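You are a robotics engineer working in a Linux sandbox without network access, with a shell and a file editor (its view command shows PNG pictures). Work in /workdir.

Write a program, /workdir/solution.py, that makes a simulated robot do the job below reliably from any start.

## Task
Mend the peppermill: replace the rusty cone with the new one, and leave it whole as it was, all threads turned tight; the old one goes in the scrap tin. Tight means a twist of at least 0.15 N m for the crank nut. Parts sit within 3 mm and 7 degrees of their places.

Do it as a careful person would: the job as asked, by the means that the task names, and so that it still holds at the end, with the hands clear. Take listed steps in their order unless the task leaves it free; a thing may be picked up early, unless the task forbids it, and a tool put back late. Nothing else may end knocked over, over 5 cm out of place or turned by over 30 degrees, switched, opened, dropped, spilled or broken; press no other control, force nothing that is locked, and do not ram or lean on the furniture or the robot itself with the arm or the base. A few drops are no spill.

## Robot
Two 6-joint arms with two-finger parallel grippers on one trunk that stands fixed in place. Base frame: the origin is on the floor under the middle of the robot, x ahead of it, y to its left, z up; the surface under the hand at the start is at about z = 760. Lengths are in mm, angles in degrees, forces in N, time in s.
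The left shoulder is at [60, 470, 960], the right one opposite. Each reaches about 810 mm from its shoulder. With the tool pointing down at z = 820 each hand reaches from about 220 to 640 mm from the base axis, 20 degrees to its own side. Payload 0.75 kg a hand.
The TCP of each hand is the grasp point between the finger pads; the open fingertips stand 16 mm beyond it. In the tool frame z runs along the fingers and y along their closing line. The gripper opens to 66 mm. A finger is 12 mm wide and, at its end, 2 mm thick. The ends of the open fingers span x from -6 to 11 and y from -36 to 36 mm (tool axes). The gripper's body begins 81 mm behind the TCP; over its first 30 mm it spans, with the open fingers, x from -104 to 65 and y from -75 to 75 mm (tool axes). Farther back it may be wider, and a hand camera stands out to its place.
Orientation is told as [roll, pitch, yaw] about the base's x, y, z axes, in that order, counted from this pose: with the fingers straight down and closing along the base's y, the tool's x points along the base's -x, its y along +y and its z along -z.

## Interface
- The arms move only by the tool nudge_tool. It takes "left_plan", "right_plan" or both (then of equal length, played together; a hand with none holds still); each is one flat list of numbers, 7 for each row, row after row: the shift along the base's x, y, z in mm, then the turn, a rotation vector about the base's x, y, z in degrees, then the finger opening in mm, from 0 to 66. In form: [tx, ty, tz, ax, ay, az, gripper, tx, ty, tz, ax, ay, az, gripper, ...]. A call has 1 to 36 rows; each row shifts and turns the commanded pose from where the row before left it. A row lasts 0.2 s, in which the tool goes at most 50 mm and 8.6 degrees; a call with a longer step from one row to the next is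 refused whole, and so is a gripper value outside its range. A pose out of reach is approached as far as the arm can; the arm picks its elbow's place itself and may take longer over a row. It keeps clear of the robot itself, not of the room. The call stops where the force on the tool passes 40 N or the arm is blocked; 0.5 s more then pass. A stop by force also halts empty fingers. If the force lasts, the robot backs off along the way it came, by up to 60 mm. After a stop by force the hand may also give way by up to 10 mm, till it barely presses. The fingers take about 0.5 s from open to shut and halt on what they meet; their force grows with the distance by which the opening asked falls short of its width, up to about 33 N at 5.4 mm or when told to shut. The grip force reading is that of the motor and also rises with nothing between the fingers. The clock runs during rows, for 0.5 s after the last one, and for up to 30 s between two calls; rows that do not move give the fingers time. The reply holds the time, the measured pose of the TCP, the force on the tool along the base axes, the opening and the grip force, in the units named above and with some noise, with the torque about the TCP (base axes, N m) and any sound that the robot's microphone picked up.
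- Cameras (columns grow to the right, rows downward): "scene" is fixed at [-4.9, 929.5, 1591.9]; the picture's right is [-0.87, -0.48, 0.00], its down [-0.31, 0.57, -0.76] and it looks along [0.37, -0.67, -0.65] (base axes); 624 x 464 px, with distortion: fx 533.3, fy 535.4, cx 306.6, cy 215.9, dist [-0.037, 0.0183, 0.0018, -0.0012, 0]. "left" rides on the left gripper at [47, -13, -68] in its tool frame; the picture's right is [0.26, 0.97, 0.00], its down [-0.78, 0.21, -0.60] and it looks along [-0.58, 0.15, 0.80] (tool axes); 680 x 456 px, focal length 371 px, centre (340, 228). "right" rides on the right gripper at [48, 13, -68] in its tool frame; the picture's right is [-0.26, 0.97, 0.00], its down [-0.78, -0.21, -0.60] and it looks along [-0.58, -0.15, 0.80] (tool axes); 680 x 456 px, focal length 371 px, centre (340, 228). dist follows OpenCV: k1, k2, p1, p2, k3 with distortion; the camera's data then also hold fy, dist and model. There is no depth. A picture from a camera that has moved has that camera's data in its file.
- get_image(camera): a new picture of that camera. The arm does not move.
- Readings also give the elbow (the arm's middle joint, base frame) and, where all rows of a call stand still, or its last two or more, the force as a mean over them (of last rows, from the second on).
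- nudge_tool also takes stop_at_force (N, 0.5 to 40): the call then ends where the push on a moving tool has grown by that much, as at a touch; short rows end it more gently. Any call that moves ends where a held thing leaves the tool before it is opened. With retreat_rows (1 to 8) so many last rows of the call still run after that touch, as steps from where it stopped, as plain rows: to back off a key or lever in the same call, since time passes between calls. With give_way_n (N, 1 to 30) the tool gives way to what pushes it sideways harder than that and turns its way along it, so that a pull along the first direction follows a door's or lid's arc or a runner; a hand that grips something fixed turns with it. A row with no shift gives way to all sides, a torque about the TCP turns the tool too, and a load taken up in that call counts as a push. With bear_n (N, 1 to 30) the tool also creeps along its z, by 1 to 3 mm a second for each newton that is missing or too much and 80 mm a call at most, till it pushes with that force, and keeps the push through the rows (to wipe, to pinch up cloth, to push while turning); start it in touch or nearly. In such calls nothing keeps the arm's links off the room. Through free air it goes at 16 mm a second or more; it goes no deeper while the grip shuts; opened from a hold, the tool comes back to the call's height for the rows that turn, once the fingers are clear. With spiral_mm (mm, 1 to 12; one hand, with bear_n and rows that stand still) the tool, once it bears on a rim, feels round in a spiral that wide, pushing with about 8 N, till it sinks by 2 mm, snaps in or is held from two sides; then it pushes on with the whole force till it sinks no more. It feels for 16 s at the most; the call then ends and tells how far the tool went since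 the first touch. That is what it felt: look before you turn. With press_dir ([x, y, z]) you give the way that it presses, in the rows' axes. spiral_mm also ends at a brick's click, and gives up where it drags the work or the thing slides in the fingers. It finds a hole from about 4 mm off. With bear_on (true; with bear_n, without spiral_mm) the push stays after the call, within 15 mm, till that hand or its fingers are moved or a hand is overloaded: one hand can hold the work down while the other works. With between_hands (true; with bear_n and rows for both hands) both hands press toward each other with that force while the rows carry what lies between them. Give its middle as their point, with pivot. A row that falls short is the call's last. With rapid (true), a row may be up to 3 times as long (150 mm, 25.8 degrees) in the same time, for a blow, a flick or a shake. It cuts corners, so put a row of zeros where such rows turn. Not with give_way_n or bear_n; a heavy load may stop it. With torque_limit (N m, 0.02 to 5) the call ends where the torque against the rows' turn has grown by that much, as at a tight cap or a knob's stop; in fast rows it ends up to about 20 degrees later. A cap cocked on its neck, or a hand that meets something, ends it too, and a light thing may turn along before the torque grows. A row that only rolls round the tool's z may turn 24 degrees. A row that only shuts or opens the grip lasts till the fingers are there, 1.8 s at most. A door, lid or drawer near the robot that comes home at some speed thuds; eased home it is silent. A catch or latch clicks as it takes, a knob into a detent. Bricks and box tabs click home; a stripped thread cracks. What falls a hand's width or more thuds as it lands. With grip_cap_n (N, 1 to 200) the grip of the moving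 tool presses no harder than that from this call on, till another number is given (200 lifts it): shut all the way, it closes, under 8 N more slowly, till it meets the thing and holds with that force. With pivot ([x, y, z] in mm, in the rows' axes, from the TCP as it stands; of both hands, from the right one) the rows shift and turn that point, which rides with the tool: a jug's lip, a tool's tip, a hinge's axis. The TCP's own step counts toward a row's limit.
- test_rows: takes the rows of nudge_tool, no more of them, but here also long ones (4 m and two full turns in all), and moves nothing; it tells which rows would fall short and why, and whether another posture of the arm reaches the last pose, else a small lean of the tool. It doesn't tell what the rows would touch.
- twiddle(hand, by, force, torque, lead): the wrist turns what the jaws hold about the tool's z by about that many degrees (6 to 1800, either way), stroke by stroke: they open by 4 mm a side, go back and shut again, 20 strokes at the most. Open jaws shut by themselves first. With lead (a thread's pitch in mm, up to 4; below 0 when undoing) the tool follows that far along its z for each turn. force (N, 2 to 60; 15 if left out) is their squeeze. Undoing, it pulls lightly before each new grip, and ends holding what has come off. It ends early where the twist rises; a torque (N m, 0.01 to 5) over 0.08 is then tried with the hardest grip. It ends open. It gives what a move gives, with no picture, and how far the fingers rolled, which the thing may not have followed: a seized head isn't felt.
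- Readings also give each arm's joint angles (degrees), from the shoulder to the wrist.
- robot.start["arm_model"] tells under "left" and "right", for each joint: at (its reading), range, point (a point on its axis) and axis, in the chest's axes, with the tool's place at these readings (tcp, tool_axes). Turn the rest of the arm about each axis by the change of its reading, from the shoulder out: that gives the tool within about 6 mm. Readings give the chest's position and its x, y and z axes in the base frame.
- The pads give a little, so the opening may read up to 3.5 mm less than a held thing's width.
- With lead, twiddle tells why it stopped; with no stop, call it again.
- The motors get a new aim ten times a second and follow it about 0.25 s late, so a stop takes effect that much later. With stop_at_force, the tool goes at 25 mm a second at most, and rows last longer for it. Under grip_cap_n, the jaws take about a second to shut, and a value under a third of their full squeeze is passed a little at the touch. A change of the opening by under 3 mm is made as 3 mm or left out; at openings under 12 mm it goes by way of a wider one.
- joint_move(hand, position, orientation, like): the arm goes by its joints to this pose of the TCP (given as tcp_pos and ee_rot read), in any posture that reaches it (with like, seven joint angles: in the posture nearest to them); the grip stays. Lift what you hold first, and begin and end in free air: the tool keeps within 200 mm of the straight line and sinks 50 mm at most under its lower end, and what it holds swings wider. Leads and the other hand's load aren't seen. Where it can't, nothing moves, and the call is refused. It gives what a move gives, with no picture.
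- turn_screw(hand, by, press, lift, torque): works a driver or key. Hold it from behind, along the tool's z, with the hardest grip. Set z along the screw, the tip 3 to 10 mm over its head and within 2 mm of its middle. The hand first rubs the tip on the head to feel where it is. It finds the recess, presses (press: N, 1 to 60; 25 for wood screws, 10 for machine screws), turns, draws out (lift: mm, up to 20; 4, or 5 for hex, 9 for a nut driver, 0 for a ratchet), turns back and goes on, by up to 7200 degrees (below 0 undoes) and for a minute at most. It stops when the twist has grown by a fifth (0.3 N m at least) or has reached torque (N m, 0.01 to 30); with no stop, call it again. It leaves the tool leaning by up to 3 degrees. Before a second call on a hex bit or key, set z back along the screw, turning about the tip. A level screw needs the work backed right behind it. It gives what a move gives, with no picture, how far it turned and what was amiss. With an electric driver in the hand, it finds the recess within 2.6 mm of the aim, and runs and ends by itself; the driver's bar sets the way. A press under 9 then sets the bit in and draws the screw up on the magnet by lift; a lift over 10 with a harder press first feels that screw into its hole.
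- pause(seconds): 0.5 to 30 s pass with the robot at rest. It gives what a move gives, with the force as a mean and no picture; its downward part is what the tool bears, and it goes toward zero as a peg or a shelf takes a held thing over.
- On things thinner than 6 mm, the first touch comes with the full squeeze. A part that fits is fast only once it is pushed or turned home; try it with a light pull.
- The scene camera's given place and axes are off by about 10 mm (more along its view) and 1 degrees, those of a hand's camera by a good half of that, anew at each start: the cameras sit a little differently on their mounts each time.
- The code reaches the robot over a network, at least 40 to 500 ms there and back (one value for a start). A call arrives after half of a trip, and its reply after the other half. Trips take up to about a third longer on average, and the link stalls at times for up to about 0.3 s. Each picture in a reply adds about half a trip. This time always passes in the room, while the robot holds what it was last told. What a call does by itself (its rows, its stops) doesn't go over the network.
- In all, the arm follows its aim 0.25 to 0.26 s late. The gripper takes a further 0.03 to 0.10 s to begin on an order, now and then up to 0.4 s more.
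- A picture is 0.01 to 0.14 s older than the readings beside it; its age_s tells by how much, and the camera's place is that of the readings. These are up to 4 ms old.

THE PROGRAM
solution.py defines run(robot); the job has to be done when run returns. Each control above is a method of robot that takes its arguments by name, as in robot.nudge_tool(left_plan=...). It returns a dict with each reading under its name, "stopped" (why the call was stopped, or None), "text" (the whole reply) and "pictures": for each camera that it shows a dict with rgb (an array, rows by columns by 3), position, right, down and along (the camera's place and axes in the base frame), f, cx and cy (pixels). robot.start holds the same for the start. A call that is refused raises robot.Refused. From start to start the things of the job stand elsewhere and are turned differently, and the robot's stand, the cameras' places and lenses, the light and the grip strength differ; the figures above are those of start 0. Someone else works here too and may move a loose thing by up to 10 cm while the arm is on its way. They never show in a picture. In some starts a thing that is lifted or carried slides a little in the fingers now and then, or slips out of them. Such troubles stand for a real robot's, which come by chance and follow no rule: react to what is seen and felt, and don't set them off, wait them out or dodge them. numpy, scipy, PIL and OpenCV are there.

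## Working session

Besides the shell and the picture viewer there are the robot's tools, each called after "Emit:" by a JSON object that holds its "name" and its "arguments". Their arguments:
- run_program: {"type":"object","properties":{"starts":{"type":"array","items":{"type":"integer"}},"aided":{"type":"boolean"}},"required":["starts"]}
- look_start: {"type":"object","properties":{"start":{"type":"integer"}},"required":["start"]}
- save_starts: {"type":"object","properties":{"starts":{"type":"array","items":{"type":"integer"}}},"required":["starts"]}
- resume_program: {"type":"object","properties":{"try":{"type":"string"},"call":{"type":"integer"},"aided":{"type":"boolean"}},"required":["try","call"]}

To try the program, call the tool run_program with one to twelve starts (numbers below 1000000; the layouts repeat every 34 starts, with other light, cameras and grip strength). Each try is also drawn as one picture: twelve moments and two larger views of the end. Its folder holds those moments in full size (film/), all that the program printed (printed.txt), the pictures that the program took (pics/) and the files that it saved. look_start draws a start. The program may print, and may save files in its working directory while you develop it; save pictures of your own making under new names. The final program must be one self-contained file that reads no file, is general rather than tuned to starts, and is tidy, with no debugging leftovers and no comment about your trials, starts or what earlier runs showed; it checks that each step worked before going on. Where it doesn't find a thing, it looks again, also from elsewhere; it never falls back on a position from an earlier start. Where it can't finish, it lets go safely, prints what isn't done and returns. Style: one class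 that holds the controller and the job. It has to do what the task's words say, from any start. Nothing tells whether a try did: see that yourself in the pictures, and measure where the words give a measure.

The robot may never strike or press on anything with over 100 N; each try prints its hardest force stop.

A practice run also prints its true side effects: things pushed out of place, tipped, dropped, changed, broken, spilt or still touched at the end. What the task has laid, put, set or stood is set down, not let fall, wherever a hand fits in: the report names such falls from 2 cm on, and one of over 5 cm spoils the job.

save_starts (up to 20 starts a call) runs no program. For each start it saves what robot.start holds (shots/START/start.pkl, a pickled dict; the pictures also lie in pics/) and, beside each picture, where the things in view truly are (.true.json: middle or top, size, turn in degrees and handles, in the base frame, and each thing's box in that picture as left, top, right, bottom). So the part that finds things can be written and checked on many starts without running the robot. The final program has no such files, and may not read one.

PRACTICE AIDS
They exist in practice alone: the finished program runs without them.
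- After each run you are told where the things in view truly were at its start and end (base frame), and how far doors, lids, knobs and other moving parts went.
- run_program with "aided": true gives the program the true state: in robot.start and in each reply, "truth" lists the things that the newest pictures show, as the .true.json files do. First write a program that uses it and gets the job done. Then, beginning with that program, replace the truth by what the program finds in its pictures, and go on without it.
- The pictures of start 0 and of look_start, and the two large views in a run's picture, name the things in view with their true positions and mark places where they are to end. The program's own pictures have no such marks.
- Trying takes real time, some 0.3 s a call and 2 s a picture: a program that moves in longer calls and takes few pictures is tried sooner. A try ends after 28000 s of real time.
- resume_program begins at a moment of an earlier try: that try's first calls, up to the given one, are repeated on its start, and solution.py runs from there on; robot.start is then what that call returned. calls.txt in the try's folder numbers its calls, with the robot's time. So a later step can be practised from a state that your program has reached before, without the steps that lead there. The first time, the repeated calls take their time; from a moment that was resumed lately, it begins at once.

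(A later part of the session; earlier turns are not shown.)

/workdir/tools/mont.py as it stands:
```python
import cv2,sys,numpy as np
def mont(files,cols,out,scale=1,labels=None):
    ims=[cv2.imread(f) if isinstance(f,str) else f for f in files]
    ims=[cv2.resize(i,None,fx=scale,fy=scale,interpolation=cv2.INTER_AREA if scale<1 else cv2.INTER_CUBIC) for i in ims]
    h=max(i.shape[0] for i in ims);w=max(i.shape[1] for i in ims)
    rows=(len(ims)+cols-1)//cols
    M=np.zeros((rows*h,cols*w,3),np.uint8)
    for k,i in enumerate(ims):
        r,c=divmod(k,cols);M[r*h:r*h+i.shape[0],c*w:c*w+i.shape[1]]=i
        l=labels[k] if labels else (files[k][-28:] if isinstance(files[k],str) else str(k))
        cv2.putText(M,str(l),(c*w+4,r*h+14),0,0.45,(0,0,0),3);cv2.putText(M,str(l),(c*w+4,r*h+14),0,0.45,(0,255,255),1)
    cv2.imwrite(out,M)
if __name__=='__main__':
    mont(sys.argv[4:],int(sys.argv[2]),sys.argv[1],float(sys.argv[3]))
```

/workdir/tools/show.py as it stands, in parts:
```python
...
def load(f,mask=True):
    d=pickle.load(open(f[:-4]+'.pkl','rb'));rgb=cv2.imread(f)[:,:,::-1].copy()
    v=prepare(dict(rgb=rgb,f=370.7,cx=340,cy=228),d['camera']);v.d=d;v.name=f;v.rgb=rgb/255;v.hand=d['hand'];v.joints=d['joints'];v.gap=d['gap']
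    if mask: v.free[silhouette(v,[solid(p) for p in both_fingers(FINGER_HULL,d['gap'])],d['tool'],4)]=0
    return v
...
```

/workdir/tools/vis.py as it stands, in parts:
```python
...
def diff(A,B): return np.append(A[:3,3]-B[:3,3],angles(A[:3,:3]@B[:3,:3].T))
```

Emit:
{"name": "resume_program", "arguments": {"try": "054_start110", "call": 186, "aided": true}}

```text
start 110: the program ran to its end; ended at 403 s after 15 calls; force stops 0; side effects: sm nut is still touched; picture: runs/055_start110/film.png
truly, at the start (base frame, mm): peppermill middle [451.0, 99.0, 851.0], turned -114.0 degrees; new cone middle [501.0, 260.0, 789.0], turned 127.0 degrees; brass hopper middle [456.0, 97.0, 868.0], turned -114.0 degrees; hopper lid middle [456.0, 97.0, 906.0], turned -114.0 degrees; mill crank middle [443.0, 66.0, 938.0], turned -114.0 degrees; crank nut middle [456.0, 97.0, 940.0], turned -114.0 degrees; scrap top [517.0, -203.0, 764.0], turned -90.0 degrees; spares board middle [466.0, 270.0, 771.0], turned -78.0 degrees; scrap tin middle [517.0, -203.0, 772.0], turned -90.0 degrees
truly, at the end (base frame, mm): peppermill middle [448.0, 96.0, 851.0], turned -42.0 degrees; new cone middle [501.0, 260.0, 789.0], turned 127.0 degrees; brass hopper middle [453.0, 100.0, 868.0], turned -42.0 degrees; hopper lid middle [453.0, 100.0, 906.0], turned -42.0 degrees; mill crank middle [479.0, 76.0, 934.0], turned -42.0 degrees; crank nut middle [452.0, 101.0, 948.0], turned 104.0 degrees; scrap top [517.0, -203.0, 764.0], turned -90.0 degrees; spares board middle [466.0, 270.0, 771.0], turned -78.0 degrees; peppermill leaflet middle [771.0, 99.0, 893.0], turned -91.0 degrees; scrap tin middle [517.0, -203.0, 772.0], turned -90.0 degrees
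[455.4, 102.2, 956.9] [-1.3, 0.6, -178.4] [7.1, -5.8, 3.0] [0.01, -0.01, 0.01] [([448.0, 104.0, 851.0], -111.0, 0), ([454.0, 102.0, 946.0], -160.0, 0)]
[455.4, 101.3, 956.9] [-0.5, 1.3, -141.2] [8.5, -7.1, 3.0] [0.04, 0.11, -0.44] [([448.0, 99.0, 851.0], -78.0, 0), ([454.0, 100.0, 946.0], -125.0, 0)]
[453.8, 101.9, 957.2] [0.1, 1.6, -102.4] [-2.6, 2.8, -0.2] [-0.11, -0.22, -0.33] [([448.0, 96.0, 851.0], -42.0, 0), ([452.0, 100.0, 946.0], -89.0, 0)]
[453.4, 101.6, 957.5] [0.9, 1.1, -63.8] [-3.4, 3.2, 0.1] [0.01, 0.06, -0.1] [([448.0, 96.0, 851.0], -42.0, 0), ([453.0, 100.0, 947.0], -50.0, 0)]
[453.1, 101.5, 957.5] [1.5, 0.3, -25.2] [-0.1, 0.3, 0.7] [0.11, 0.03, -0.11] [([448.0, 96.0, 851.0], -42.0, 0), ([453.0, 100.0, 947.0], -12.0, 0)]
[452.6, 101.2, 957.6] [1.4, -0.6, 13.5] [-3.8, 3.3, -3.8] [-0.02, -0.12, -0.11] [([448.0, 96.0, 851.0], -42.0, 0), ([452.0, 101.0, 947.0], 27.0, 0)]
[452.8, 100.3, 958.3] [0.4, -1.3, 52.1] [2.9, -1.9, -0.1] [0.11, -0.02, -0.07] [([448.0, 96.0, 851.0], -42.0, 0), ([453.0, 101.0, 948.0], 65.0, 0)]
[453.1, 100.0, 958.2] [-0.5, -1.2, 90.3] [3.9, -3.3, 0.6] [0.02, 0.08, -0.12] [([448.0, 96.0, 851.0], -42.0, 0), ([452.0, 101.0, 948.0], 104.0, 0)]
```

```bash
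cd /workdir && grep -l "still fast" runs/*/log.txt runs/*/printed.txt 2>/dev/null | head; cat > solution.py <<'E'
import numpy as np
def run(robot):
    def show(r):
        T={t['name']:t for t in robot.get_image(camera='scene')['truth']}
        print(r.get('left_tcp_pos'),r.get('left_ee_rot'),r.get('left_ft_force'),r.get('left_moment'),[(T[n]['centre'],T[n]['yaw'],T[n]['tilt']) for n in ('peppermill','crank nut') if n in T])
    show(robot.start)
    for k in range(5):
        show(robot.nudge_tool(left_plan=[0,0,3,0,0,0,0]))
E
```

```text
(no output)
```

Emit:
{"name": "resume_program", "arguments": {"try": "054_start110", "call": 186, "aided": true}}

```text
start 110: the program ran to its end; ended at 400 s after 11 calls; force stops 0; side effects: sm nut is still touched; picture: runs/056_start110/film.png
truly, at the start (base frame, mm): peppermill middle [451.0, 99.0, 851.0], turned -114.0 degrees; new cone middle [501.0, 260.0, 789.0], turned 127.0 degrees; brass hopper middle [456.0, 97.0, 868.0], turned -114.0 degrees; hopper lid middle [456.0, 97.0, 906.0], turned -114.0 degrees; mill crank middle [443.0, 66.0, 938.0], turned -114.0 degrees; crank nut middle [456.0, 97.0, 940.0], turned -114.0 degrees; scrap top [517.0, -203.0, 764.0], turned -90.0 degrees; spares board middle [466.0, 270.0, 771.0], turned -78.0 degrees; scrap tin middle [517.0, -203.0, 772.0], turned -90.0 degrees
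truly, at the end (base frame, mm): peppermill middle [448.0, 104.0, 851.0], turned -111.0 degrees; brass hopper middle [454.0, 101.0, 868.0], turned -111.0 degrees; hopper lid middle [454.0, 102.0, 906.0], turned -111.0 degrees; mill crank middle [441.0, 69.0, 934.0], turned -110.0 degrees; crank nut middle [453.0, 102.0, 963.0], turned -160.0 degrees; scrap top [517.0, -203.0, 764.0], turned -90.0 degrees; spares board middle [466.0, 270.0, 771.0], turned -78.0 degrees; peppermill leaflet middle [771.0, 99.0, 893.0], turned -91.0 degrees; scrap tin middle [517.0, -203.0, 772.0], turned -90.0 degrees
[455.4, 102.2, 956.9] [-1.3, 0.6, -178.4] [7.1, -5.8, 3.0] [0.01, -0.01, 0.01] [([448.0, 104.0, 851.0], -111.0, 0), ([454.0, 102.0, 946.0], -160.0, 0)]
[455.3, 102.2, 957.0] [-1.3, 0.6, -178.4] [0.7, 0.5, -4.6] [-0.13, -0.21, 0.0] [([448.0, 104.0, 851.0], -111.0, 0), ([454.0, 102.0, 946.0], -160.0, 0)]
[454.5, 102.6, 962.0] [-1.4, 0.4, -178.4] [-7.0, 6.7, -2.7] [-0.02, -0.11, 0.02] [([448.0, 104.0, 851.0], -111.0, 0), ([453.0, 102.0, 951.0], -160.0, 0)]
[454.7, 102.4, 966.3] [-1.3, 0.5, -178.3] [-7.3, 6.4, -4.3] [-0.04, -0.09, 0.04] [([448.0, 104.0, 851.0], -111.0, 0), ([453.0, 102.0, 956.0], -160.0, 0)]
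[454.0, 102.9, 967.4] [-1.4, 0.3, -178.3] [-6.6, 6.2, -4.1] [-0.04, -0.09, 0.03] [([448.0, 104.0, 851.0], -111.0, 0), ([453.0, 102.0, 957.0], -160.0, 0)]
[454.6, 102.5, 973.5] [-1.2, 0.5, -178.3] [-8.3, 9.1, -3.9] [-0.03, -0.11, 0.03] [([448.0, 104.0, 851.0], -111.0, 0), ([453.0, 102.0, 963.0], -160.0, 0)]
```

```bash
cd /workdir && python3 - <<'E'
import pickle
C=pickle.load(open('runs/054_start110/calls.pkl','rb'))
plan=[a for n,k,a,r in C if n==187][0]['left_plan']
open('solution.py','w').write('''
import numpy as np
PLAN=%r
def run(robot):
    def show(r):
        T={t['name']:t for t in robot.get_image(camera='scene')['truth']}
        print(r.get('left_tcp_pos'),r.get('left_ee_rot')[2],r.get('left_ft_force')[2],r.get('left_moment')[2],r.get('left_finger_gap'),[(T[n]['centre'][2],T[n]['yaw'],T[n]['tilt']) for n in ('peppermill','crank nut') if n in T])
    P=np.array(PLAN).reshape(-1,7)
    for k in range(8):
        show(robot.nudge_tool(left_plan=(P[0]/4).tolist()))
    for k in range(4):
        show(robot.nudge_tool(left_plan=[0,0,2.5,0,0,0,0]))
'''%plan)
E
```

```text
(no output)
```

Emit:
{"name": "resume_program", "arguments": {"try": "054_start110", "call": 186, "aided": true}}

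```text
start 110: the program ran to its end; ended at 406 s after 24 calls; force stops 0; side effects: sm nut is still touched; picture: runs/057_start110/film.png
truly, at the start (base frame, mm): peppermill middle [451.0, 99.0, 851.0], turned -114.0 degrees; new cone middle [501.0, 260.0, 789.0], turned 127.0 degrees; brass hopper middle [456.0, 97.0, 868.0], turned -114.0 degrees; hopper lid middle [456.0, 97.0, 906.0], turned -114.0 degrees; mill crank middle [443.0, 66.0, 938.0], turned -114.0 degrees; crank nut middle [456.0, 97.0, 940.0], turned -114.0 degrees; scrap top [517.0, -203.0, 764.0], turned -90.0 degrees; spares board middle [466.0, 270.0, 771.0], turned -78.0 degrees; scrap tin middle [517.0, -203.0, 772.0], turned -90.0 degrees
truly, at the end (base frame, mm): peppermill middle [446.0, 101.0, 851.0], turned -93.0 degrees; brass hopper middle [452.0, 100.0, 868.0], turned -93.0 degrees; hopper lid middle [452.0, 100.0, 906.0], turned -93.0 degrees; mill crank middle [450.0, 65.0, 934.0], turned -93.0 degrees; crank nut middle [451.0, 101.0, 957.0], turned -125.0 degrees; scrap top [517.0, -203.0, 764.0], turned -90.0 degrees; spares board middle [466.0, 270.0, 771.0], turned -78.0 degrees; peppermill leaflet middle [771.0, 99.0, 893.0], turned -91.0 degrees; scrap tin middle [517.0, -203.0, 772.0], turned -90.0 degrees
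[455.1, 102.0, 956.9] -174.8 0.0 -0.47 21.7 [(851.0, -110.0, 0), (946.0, -157.0, 0)]
[455.1, 102.0, 956.9] -170.0 5.2 -0.43 21.7 [(851.0, -106.0, 0), (946.0, -153.0, 0)]
[454.4, 101.6, 957.0] -165.1 0.5 -0.36 21.9 [(851.0, -102.0, 0), (946.0, -149.0, 0)]
[454.6, 101.2, 957.0] -160.5 0.2 -0.43 21.9 [(851.0, -98.0, 0), (946.0, -145.0, 0)]
[453.8, 101.4, 957.1] -155.4 -0.2 -0.38 21.9 [(851.0, -93.0, 0), (946.0, -140.0, 0)]
[454.1, 101.2, 957.0] -150.2 2.9 -0.08 21.9 [(851.0, -93.0, 0), (946.0, -135.0, 0)]
[454.2, 101.4, 957.1] -145.6 2.2 -0.08 21.9 [(851.0, -93.0, 0), (946.0, -131.0, 0)]
[453.3, 101.1, 957.7] -140.6 0.4 -0.09 21.9 [(851.0, -93.0, 0), (947.0, -126.0, 0)]
[453.2, 101.3, 958.5] -140.6 0.3 -0.15 21.9 [(851.0, -93.0, 0), (948.0, -125.0, 0)]
[453.3, 101.6, 961.2] -140.5 -3.1 -0.07 21.9 [(851.0, -93.0, 0), (950.0, -125.0, 0)]
[453.5, 101.4, 965.4] -140.5 -4.1 -0.11 21.9 [(851.0, -93.0, 0), (955.0, -125.0, 0)]
[453.2, 101.7, 967.0] -140.5 -4.3 -0.14 21.9 [(851.0, -93.0, 0), (957.0, -125.0, 0)]
```

```bash
cd /workdir && python3 - <<'E'
import re,glob,numpy as np
out=[]
for f in sorted(glob.glob('runs/04[0-9]_start*/log.txt')+glob.glob('runs/05[34]_start*/log.txt')+glob.glob('runs/03[7-9]_start*/log.txt')):
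    L=open(f).read()
    if 'lowered nut' not in L: continue
    T=L[L.rindex('lowered nut'):]
    if 'TROUBLE' in T: continue
    h=re.findall(r'shaft nut [\d.]+ \[ *\S+ +\S+ +(\S+)',T)
    M=[x.split() for x in re.findall(r'moments \S+ (.*)',T)]
    tot=0;k=0
    hs=[float(x) for x in h][2:]
    for m,hh in zip(M,hs):
        steps=6 if hh>2.6 else 18
        last=int(m[-1])
        if last>20 and k>3:
            # number of steps really made in this stroke is not logged; use call numbers
            break
        tot+=270;k+=1
    ns=[int(x) for x in re.findall(r'#(\d+) moments',T)]; gs=[int(x) for x in re.findall(r'#(\d+) nut ',T)]
    if k>=len(ns): continue
    g=max(x for x in gs if x<ns[k]); tot+=(ns[k]-g)*270/(6 if hs[k]>2.6 else 18)
    out.append(tot)
print(len(out)); print(np.sort(out).astype(int))
E
```

```text
51
[2160 2160 2160 2160 2160 2160 2160 2160 2160 2160 2160 2160 2160 2175
 2175 2175 2175 2175 2175 2175 2175 2175 2175 2175 2175 2175 2175 2175
 2190 2190 2190 2190 2190 2190 2190 2190 2190 2190 2190 2190 2190 2190
 2205 2205 2205 2205 2220 2220 2220 2265 2655]
```

```bash
cd /workdir && python3 - <<'E'
import re,glob,numpy as np,pickle
for f in sorted(glob.glob('runs/0[345][0-9]_start*/log.txt')):
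    R=f[:-7]
    if int(R[5:8])<35: continue
    L=open(f).read()
    if 'closed nut' not in L: continue
    T=L[:L.index('closed nut')]
    ns=[int(x) for x in re.findall(r'#(\d+) shaft nut',T)]
    try:
        D=[pickle.load(open(R+'v%03d.pkl'%n,'rb'))['truth'] for n in ns]
        rel=[(d['crank nut']['yaw']-d['peppermill']['yaw']) for d in D]
    except Exception as e: continue
    if len(rel)!=12: continue
    t=[ (r-e+180)%360-180 for r,e in zip(rel,[0,25,65]+[65+270*k for k in range(1,10)])]
    print(R[5:],np.array(t).astype(int),'mill',np.diff([d['peppermill']['yaw'] for d in D]).astype(int))
m=pickle.load(open('shots/1/start.pkl','rb'));print(m['arm_model']['left']['range'])
E
cat > solution.py <<'E'
import numpy as np
def run(robot):
    def show(r):
        T={t['name']:t for t in robot.get_image(camera='scene')['truth']}
        print(r.get('left_tcp_pos')[2],r.get('left_ee_rot')[2],r.get('left_ft_force')[2],r.get('left_moment')[2],r.get('left_finger_gap'),[(T[n]['centre'][2],T[n]['yaw'],T[n]['tilt']) for n in ('peppermill','crank nut') if n in T])
    row=np.array([0,0,.05,-10.3/269.8*10,-.5/269.8*10,10,0])
    show(robot.nudge_tool(left_plan=(row*[1,1,1,2,2,2,1]).tolist()*9))
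    for k in range(6):
        show(robot.nudge_tool(left_plan=[0,0,7,0,0,0,0]))
        robot.nudge_tool(left_plan=[0,0,-10,0,0,0,0]);robot.nudge_tool(left_plan=[0,0,3,0,0,0,0])
        robot.nudge_tool(left_plan=(row*[1,1,1,1.5,1.5,1.5,1]).tolist())
E
```

```text
035_start17/ [  0 -15 -17 -19 -22 -24 -30 -33 -34 -35 -37 -38] mill [0 0 1 0 0 1 0 0 0 0 0]
035_start18/ [  0   0  -6  -8 -10 -13 -20 -22 -23 -24 -25 -25] mill [0 0 0 1 1 0 0 1 0 0 0]
035_start19/ [ 0 -1 -1 -2 -3 -4 -4 -6 -6 -7 -7 -8] mill [0 0 0 0 0 0 1 0 0 0 0]
035_start20/ [  0 -12 -17 -31 -34 -35 -36 -36 -36 -37 -38 -38] mill [-1  0  1  0  0  0  0  0  2  0  0]
035_start21/ [  0 -16 -19 -20 -30 -34 -36 -37 -38 -39 -39 -39] mill [0 0 0 0 0 1 0 0 0 0 0]
035_start22/ [  0 -10 -10 -13 -19 -22 -23 -25 -25 -25 -26 -26] mill [0 0 0 0 0 0 0 0 0 0 0]
035_start23/ [  0  -8 -10 -13 -14 -21 -25 -28 -29 -30 -32 -31] mill [0 0 2 0 0 0 0 0 0 1 0]
037_start24/ [  0  -1  -1  -5  -7  -9 -11 -12 -13 -13 -14 -15] mill [0 0 0 0 0 0 0 0 0 0 0]
037_start26/ [ 0 -1 -1 -3 -4 -5 -6 -7 -7 -8 -8 -9] mill [0 0 0 0 0 0 0 0 1 0 0]
037_start27/ [  0 -12 -11 -16 -19 -22 -23 -23 -24 -24 -25 -26] mill [0 0 0 1 0 0 0 0 0 0 0]
037_start28/ [  0  -1  -2  -4  -6  -8 -17 -20 -21 -22 -23 -24] mill [0 0 0 1 0 1 1 1 0 0 0]
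037_start29/ [ 0  0 -2 -2 -1 -3 -3 -3 -3 -4 -4 -4] mill [0 1 0 0 1 0 1 0 1 0 0]
037_start30/ [  0   0   0  -4  -7 -10 -11 -12 -12 -13 -14 -13] mill [0 0 1 0 1 0 0 0 0 0 0]
038_start10/ [  0  -5 -15 -17 -18 -25 -30 -31 -32 -33 -34 -34] mill [ 0 -1  0  0  1  0  0  0  0  0  0]
038_start22/ [  0 -10 -11 -13 -14 -19 -22 -23 -25 -26 -26 -27] mill [0 0 0 0 0 0 0 0 0 0 0]
038_start31/ [  0 -15 -20 -23 -31 -35 -37 -38 -39 -41 -41 -41] mill [0 0 0 0 0 0 0 0 1 0 0]
038_start32/ [ 0  0  0 -3 -5 -6 -7 -8 -8 -8 -8 -9] mill [0 0 1 1 0 0 0 0 0 0 0]
038_start33/ [  0  -6  -7  -9 -10 -13 -19 -20 -21 -23 -23 -24] mill [0 0 0 0 0 0 0 0 0 0 0]
038_start4/ [  0   0   0  -7  -8  -9 -11 -11 -14 -14 -15 -16] mill [0 0 1 0 0 1 0 2 0 0 0]
039_start35/ [ 0 -1 -1 -2 -2 -3 -3 -4 -5 -5 -5 -5] mill [0 0 0 0 0 0 0 0 0 1 0]
039_start36/ [  0 -15 -16 -30 -30 -32 -31 -29 -30 -30 -31 -32] mill [ 0  0  1 -1  1 -1  0  0  1  1  0]
039_start39/ [ 0  0  0 -2 -2 -3 -3 -3 -3 -5 -5 -6] mill [0 0 1 0 1 0 0 0 1 0 0]
039_start40/ [ 0  1  1  1  0  0  0 -1 -1 -2 -2 -3] mill [0 0 0 0 0 0 1 0 0 0 0]
039_start61/ [  0 -12 -12 -19 -21 -22 -23 -24 -24 -25 -25 -26] mill [0 0 1 0 0 1 0 0 0 0 0]
039_start62/ [  0  -1  -4  -9 -15 -17 -18 -19 -20 -20 -21 -21] mill [ 0 -1  0  1  0  0  1  0  0  0  0]
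039_start63/ [ 0  0 -1 -1 -2 -3 -2 -3 -4 -4 -5 -5] mill [0 1 0 0 1 0 1 0 0 0 0]
039_start66/ [ 0 -1  3 -1 -2 -3 -3 -4 -4 -5 -7 -8] mill [0 0 0 0 0 0 0 0 0 2 0]
040_start35/ [ 0 -1 -1 -1 -2 -3 -4 -4 -5 -5 -5 -6] mill [0 0 0 0 0 0 0 0 0 0 0]
040_start41/ [  0  -4  -8  -9 -10 -11 -12 -13 -20 -24 -25 -26] mill [0 0 0 1 0 0 0 1 0 0 0]
040_start42/ [  0   0  -1  -2 -12 -15 -17 -19 -21 -22 -26 -26] mill [0 0 0 1 0 1 1 0 0 1 0]
040_start43/ [  0  -3  -2 -10 -12 -14 -15 -15 -16 -16 -18 -18] mill [0 0 0 0 1 0 0 1 0 0 0]
040_start44/ [ 0 -1 -2 -2 -3 -4 -5 -5 -6 -7 -8 -9] mill [0 0 0 0 0 0 0 0 0 0 0]
040_start45/ [  0   0  -1  -2  -9 -12 -16 -17 -19 -20 -20 -18] mill [0 0 0 1 0 2 0 1 0 0 0]
040_start61/ [  0 -13 -11 -16 -19 -20 -21 -21 -22 -23 -25 -25] mill [0 0 0 0 0 0 0 0 0 2 0]
040_start66/ [ 0  0  0 -1 -2 -4 -5 -5 -6 -6 -6 -7] mill [0 0 0 0 1 0 0 0 0 0 0]
054_start100/ [ 0 -1 -1 -1 -1 -2 -3 -3 -3 -3 -2 -3] mill [0 0 0 0 0 1 0 0 0 1 0]
054_start101/ [  0  -6  -6  -8  -9 -11 -13 -15 -20 -24 -25 -26] mill [0 0 0 0 0 1 0 0 0 0 0]
054_start103/ [ 0 -1 -1 -3 -4 -6 -6 -7 -7 -8 -8 -9] mill [0 0 0 0 1 0 0 0 0 0 0]
054_start105/ [  0  -7  -7  -8  -9 -10 -12 -14 -15 -22 -30 -30] mill [0 0 0 0 0 0 0 0 1 2 0]
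054_start106/ [  0   2   4   2  -6  -9 -10 -11 -12 -12 -12 -13] mill [0 0 0 0 1 0 0 0 0 0 0]
054_start108/ [ 0  0  0 -2 -3 -4 -5 -5 -5 -6 -6 -7] mill [0 0 0 0 0 1 0 0 1 0 0]
054_start110/ [  0   0  -1  -6 -10 -18 -20 -21 -22 -23 -24 -23] mill [0 0 2 1 0 0 0 0 0 0 0]
054_start113/ [  0   1   2   0  -3 -13 -15 -17 -18 -18 -18 -19] mill [0 0 0 0 2 0 1 0 0 0 0]
054_start115/ [  0  -7  -6  -7 -10 -11 -13 -15 -23 -26 -27 -28] mill [ 0 -1  0  1  0  0  0  0  0  0  0]
[[-175.0, 175.0], [-104.0, 70.0], [0.0, 0.0], [2.0, 178.0], [-175.0, 175.0], [-105.0, 126.0], [-175.0, 175.0]]
```

Emit:
{"name": "resume_program", "arguments": {"try": "054_start110", "call": 167, "aided": true}}

```text
start 110: the program ran to its end; ended at 378 s after 32 calls; force stops 0; side effects: sm nut is still touched; picture: runs/058_start110/film.png
truly, at the start (base frame, mm): peppermill middle [451.0, 99.0, 851.0], turned -114.0 degrees; new cone middle [501.0, 260.0, 789.0], turned 127.0 degrees; brass hopper middle [456.0, 97.0, 868.0], turned -114.0 degrees; hopper lid middle [456.0, 97.0, 906.0], turned -114.0 degrees; mill crank middle [443.0, 66.0, 938.0], turned -114.0 degrees; crank nut middle [456.0, 97.0, 940.0], turned -114.0 degrees; scrap top [517.0, -203.0, 764.0], turned -90.0 degrees; spares board middle [466.0, 270.0, 771.0], turned -78.0 degrees; scrap tin middle [517.0, -203.0, 772.0], turned -90.0 degrees
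truly, at the end (base frame, mm): peppermill middle [448.0, 105.0, 851.0], turned -110.0 degrees; new cone middle [501.0, 260.0, 789.0], turned 127.0 degrees; brass hopper middle [454.0, 103.0, 868.0], turned -110.0 degrees; hopper lid middle [454.0, 103.0, 906.0], turned -110.0 degrees; mill crank middle [441.0, 69.0, 933.0], turned -110.0 degrees; crank nut middle [454.0, 102.0, 952.0], turned -68.0 degrees; scrap top [517.0, -203.0, 764.0], turned -90.0 degrees; spares board middle [466.0, 270.0, 771.0], turned -78.0 degrees; peppermill leaflet middle [771.0, 99.0, 893.0], turned -91.0 degrees; scrap tin middle [517.0, -203.0, 772.0], turned -90.0 degrees
957.1 1.0 -2.0 -0.13 21.5 [(851.0, -111.0, 0), (946.0, -160.0, 0)]
958.2 1.4 -8.4 -0.11 21.5 [(852.0, -110.0, 1), (947.0, -159.0, 1)]
958.2 16.5 -10.7 -0.12 21.5 [(852.0, -110.0, 1), (947.0, -144.0, 1)]
958.1 31.3 -12.5 -0.07 21.5 [(852.0, -111.0, 0), (947.0, -129.0, 0)]
958.3 46.4 -13.5 -0.04 21.5 [(852.0, -110.0, 1), (947.0, -114.0, 1)]
962.3 61.5 -4.4 -0.07 21.5 [(851.0, -110.0, 0), (951.0, -98.0, 0)]
965.7 76.3 -4.3 -0.05 21.5 [(851.0, -110.0, 0), (955.0, -84.0, 0)]
```

```bash
cd /workdir; grep -v '^== saved\|settle\|mill  0' runs/054_start105/log.txt | cut -c1-150 | awk '/INJECTED DROP old/{f=1} f' | head -36; tail -2 runs/054_start105/log.txt | cut -c1-600
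```

```text
#299 INJECTED DROP old cone at [-26.  -15.8 221.6]
  #300 nudge_tool ['heard: thud']
#302 TROUBLE injected drop
#310 shaft old cone 0.07 [ 0.1  0.  37.7  0.4  0.8 -0. ]
#316 tin  0.44 [ 417.4 -179.7  756. ] yaw 101 tilt 1
#321 examine old cone 0.15 [332.5  56.2 844.5] yaw -61 tilt 105
#332 examine old cone 0.17 [361.4  99.3 853.4] yaw 108 tilt 100
#336 examine old cone 0.12 [359.2   4.1 841.1] yaw -62 tilt 103
#340 examine old cone 0.15 [387.2  39.2 834.6] yaw 30 tilt 106
#350 examine old cone 0.19 [ 440.9 -212.4  791.5] yaw 80 tilt 129
#354 examine old cone 0.18 [ 394.2 -204.9  779. ] yaw 2 tilt 115
#358 examine old cone 0.20 [ 432.  -147.9  788.7] yaw 143 tilt 130
#358 TROUBLE the old cone was not found
#365 shaft old cone 0.09 [ 0.2  0.  83.1  0.3  1.  -0.1]
#378 examine old cone 0.18 [361.7 323.5 772.5] yaw 5 tilt 99
#382 examine old cone 0.12 [413.7  91.2 862.9] yaw 122 tilt 111
#386 examine old cone 0.27 [309.   83.  854.2] yaw -152 tilt 103
#392 tin  0.55 [ 418.8 -178.5  753. ] yaw 101 tilt 1
#397 examine old cone 0.14 [306.7  77.3 850.6] yaw -146 tilt 108
#407 examine old cone 0.14 [396.5  68.2 851.6] yaw 29 tilt 103
#411 examine old cone 0.05 [ 689.1 -151.9  808.8] yaw 155 tilt 105
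#415 examine old cone 0.08 [293.3  67.9 831.6] yaw -146 tilt 100
#426 examine old cone 0.17 [ 432.1 -150.1  789.8] yaw 138 tilt 128
#430 examine old cone 0.17 [ 441.8 -194.   778. ] yaw 48 tilt 93
#434 examine old cone 0.20 [ 409.7 -219.9  788.8] yaw -59 tilt 115
#434 TROUBLE the old cone was not found
#441 shaft old cone 0.05 [ 0.   0.  36.2  0.1  0.  -0.1]
#454 examine old cone 0.14 [357.6 296.2 777.9] yaw -171 tilt 98
#458 examine old cone 0.12 [353.1 336.3 776.4] yaw 19 tilt 112
#463 examine old cone 0.15 [363.9  63.6 846.9] yaw 136 tilt 127
#475 examine old cone 0.19 [ 432.  -148.5  788.4] yaw 141 tilt 130
#479 examine old cone 0.19 [ 444.2 -192.2  778.5] yaw 45 tilt 93
#483 examine old cone 0.18 [ 419.8 -219.3  781.4] yaw -71 tilt 107
#483 TROUBLE the old cone was not found
#490 shaft old cone 0.07 [ 0.   0.3 86.6 -1.2  0.1 -0.4]
#503 examine old cone 0.07 [331.3  46.5 836. ] yaw -52 tilt 94
     truth peppermill [358  65 851] y-62 t0; new cone [350 351 789] y-43 t0; brass hopper [282 417 790] y22 t0; hopper lid [471 177 774] y-90 t0; mill crank [295 258 777] y-177 t0; crank nut [304 180 770] y-155 t0; spares board [400 316 771] y-84 t0; scrap tin [ 416 -183  772] y-79 t0; peppermill leaflet [656  98 893] y-94 t0; nutcracker [700 471 789] y-97 t0; crisper box [725 656 846] y-90 t0; rusty cone [193 -27 782] y-72 t20;
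== saved 1111 end 03:20:57
```

```bash
cd /workdir && grep -n 'examine old cone [0-9.]* \[ *\(19\|20\|18\)[0-9]\.\|hover\|TROUBLE' runs/054_start105/log.txt | tail -32 | cut -c1-120; ls runs/054_start105/v3[2-4]*.png | tr '\n' ' '; python3 tools/mont.py v/a.png 3 0.7 runs/054_start105/v32[468].png runs/054_start105/v34[246].png
```

```text
94:#358 TROUBLE the old cone was not found
111:#434 TROUBLE the old cone was not found
123:#483 TROUBLE the old cone was not found
135:#531 TROUBLE the old cone was not found
146:#578 hover old cone 0.00 [333.7  98.5 830.3] yaw -150 tilt 108
147:#578 TROUBLE the old cone is not where it was
153:#592 TROUBLE the hand cannot get at the old cone
159:#606 hover nut 0.61 [291.1 180.1 758.9] yaw -16 tilt 0
163:#620 TROUBLE injected drop
175:#675 TROUBLE the old cone was not found
195:#763 hover old cone 0.04 [351.2  20.4 823. ] yaw -60 tilt 106
196:#763 TROUBLE the old cone is not where it was
202:#782 hover old cone 0.06 [352.9  19.4 820.9] yaw -60 tilt 103
203:#782 TROUBLE the old cone is not where it was
209:#801 hover old cone 0.08 [352.3  19.4 822.5] yaw -59 tilt 103
210:#801 TROUBLE the old cone is not where it was
216:#820 hover old cone 0.06 [353.3  20.4 814.2] yaw -58 tilt 106
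217:#820 TROUBLE the old cone is not where it was
223:#839 hover old cone 0.05 [354.4  20.3 812.7] yaw -58 tilt 106
224:#839 TROUBLE the old cone is not where it was
230:#855 TROUBLE the hand cannot get at the old cone
244:#927 hover old cone 0.11 [351.1  17.7 833. ] yaw -59 tilt 102
245:#927 TROUBLE the old cone is not where it was
253:#960 hover old cone 0.02 [375.9  38.6 830.5] yaw 28 tilt 104
254:#960 TROUBLE the old cone is not where it was
263:#991 hover old cone 0.03 [379.5  38.1 848.3] yaw 29 tilt 102
264:#991 TROUBLE the old cone is not where it was
278:#1048 hover old cone 0.03 [375.5  27.  848.6] yaw 30 tilt 107
279:#1048 TROUBLE the old cone is not where it was
285:#1064 TROUBLE the hand cannot get at the old cone
297:#1108 hover old cone 0.06 [316.3  77.4 837.8] yaw -62 tilt 106
298:#1108 TROUBLE the old cone is not where it was
runs/054_start105/v321.png runs/054_start105/v323.png runs/054_start105/v325.png runs/054_start105/v327.png runs/054_start105/v329.png runs/054_start105/v332.png runs/054_start105/v334.png runs/054_start105/v336.png runs/054_start105/v338.png runs/054_start105/v340.png runs/054_start105/v342.png runs/054_start105/v344.png runs/054_start105/v346.png runs/054_start105/v348.png [ WARN:0@0.016] global loadsave.cpp:275 findDecoder imread_('runs/054_start105/v32[468].png'): can't open/read file: check file path/integrity
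Traceback (most recent call last):
  File "/workdir/tools/mont.py", line 14, in <module>
    mont(sys.argv[4:],int(sys.argv[2]),sys.argv[1],float(sys.argv[3]))
    ~~~~^^^^^^^^^^^^^^^^^^^^^^^^^^^^^^^^^^^^^^^^^^^^^^^^^^^^^^^^^^^^^^
  File "/workdir/tools/mont.py", line 4, in mont
    ims=[cv2.resize(i,None,fx=scale,fy=scale,interpolation=cv2.INTER_AREA if scale<1 else cv2.INTER_CUBIC) for i in ims]
         ~~~~~~~~~~^^^^^^^^^^^^^^^^^^^^^^^^^^^^^^^^^^^^^^^^^^^^^^^^^^^^^^^^^^^^^^^^^^^^^^^^^^^^^^^^^^^^^^^
cv2.error: OpenCV(4.12.0) /io/opencv/modules/imgproc/src/resize.cpp:4208: error: (-215:Assertion failed) !ssize.empty() in function 'resize'
```

View /workdir/v/a.png

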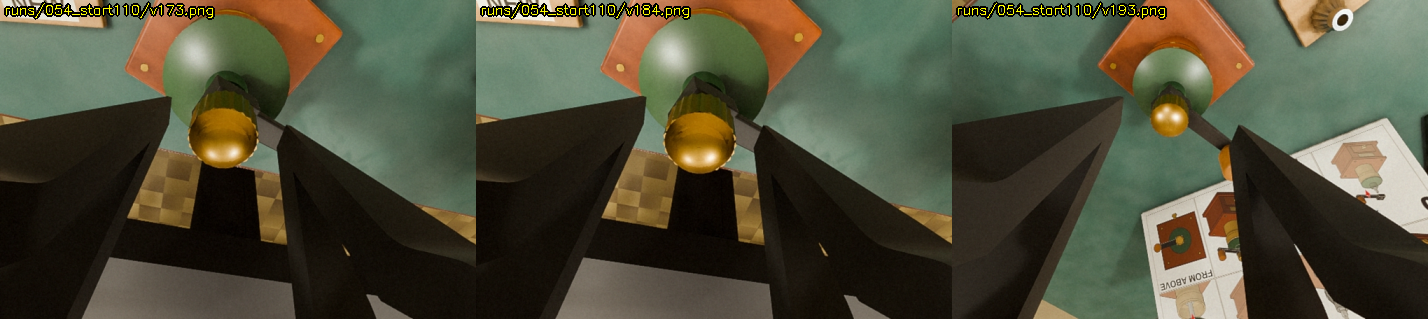

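```bash
cd /workdir && python3 tools/mont.py v/a.png 3 0.7 runs/054_start105/v32{3,5,7}.png runs/054_start105/v34{2,4,6}.png
```

```text
(no output)
```

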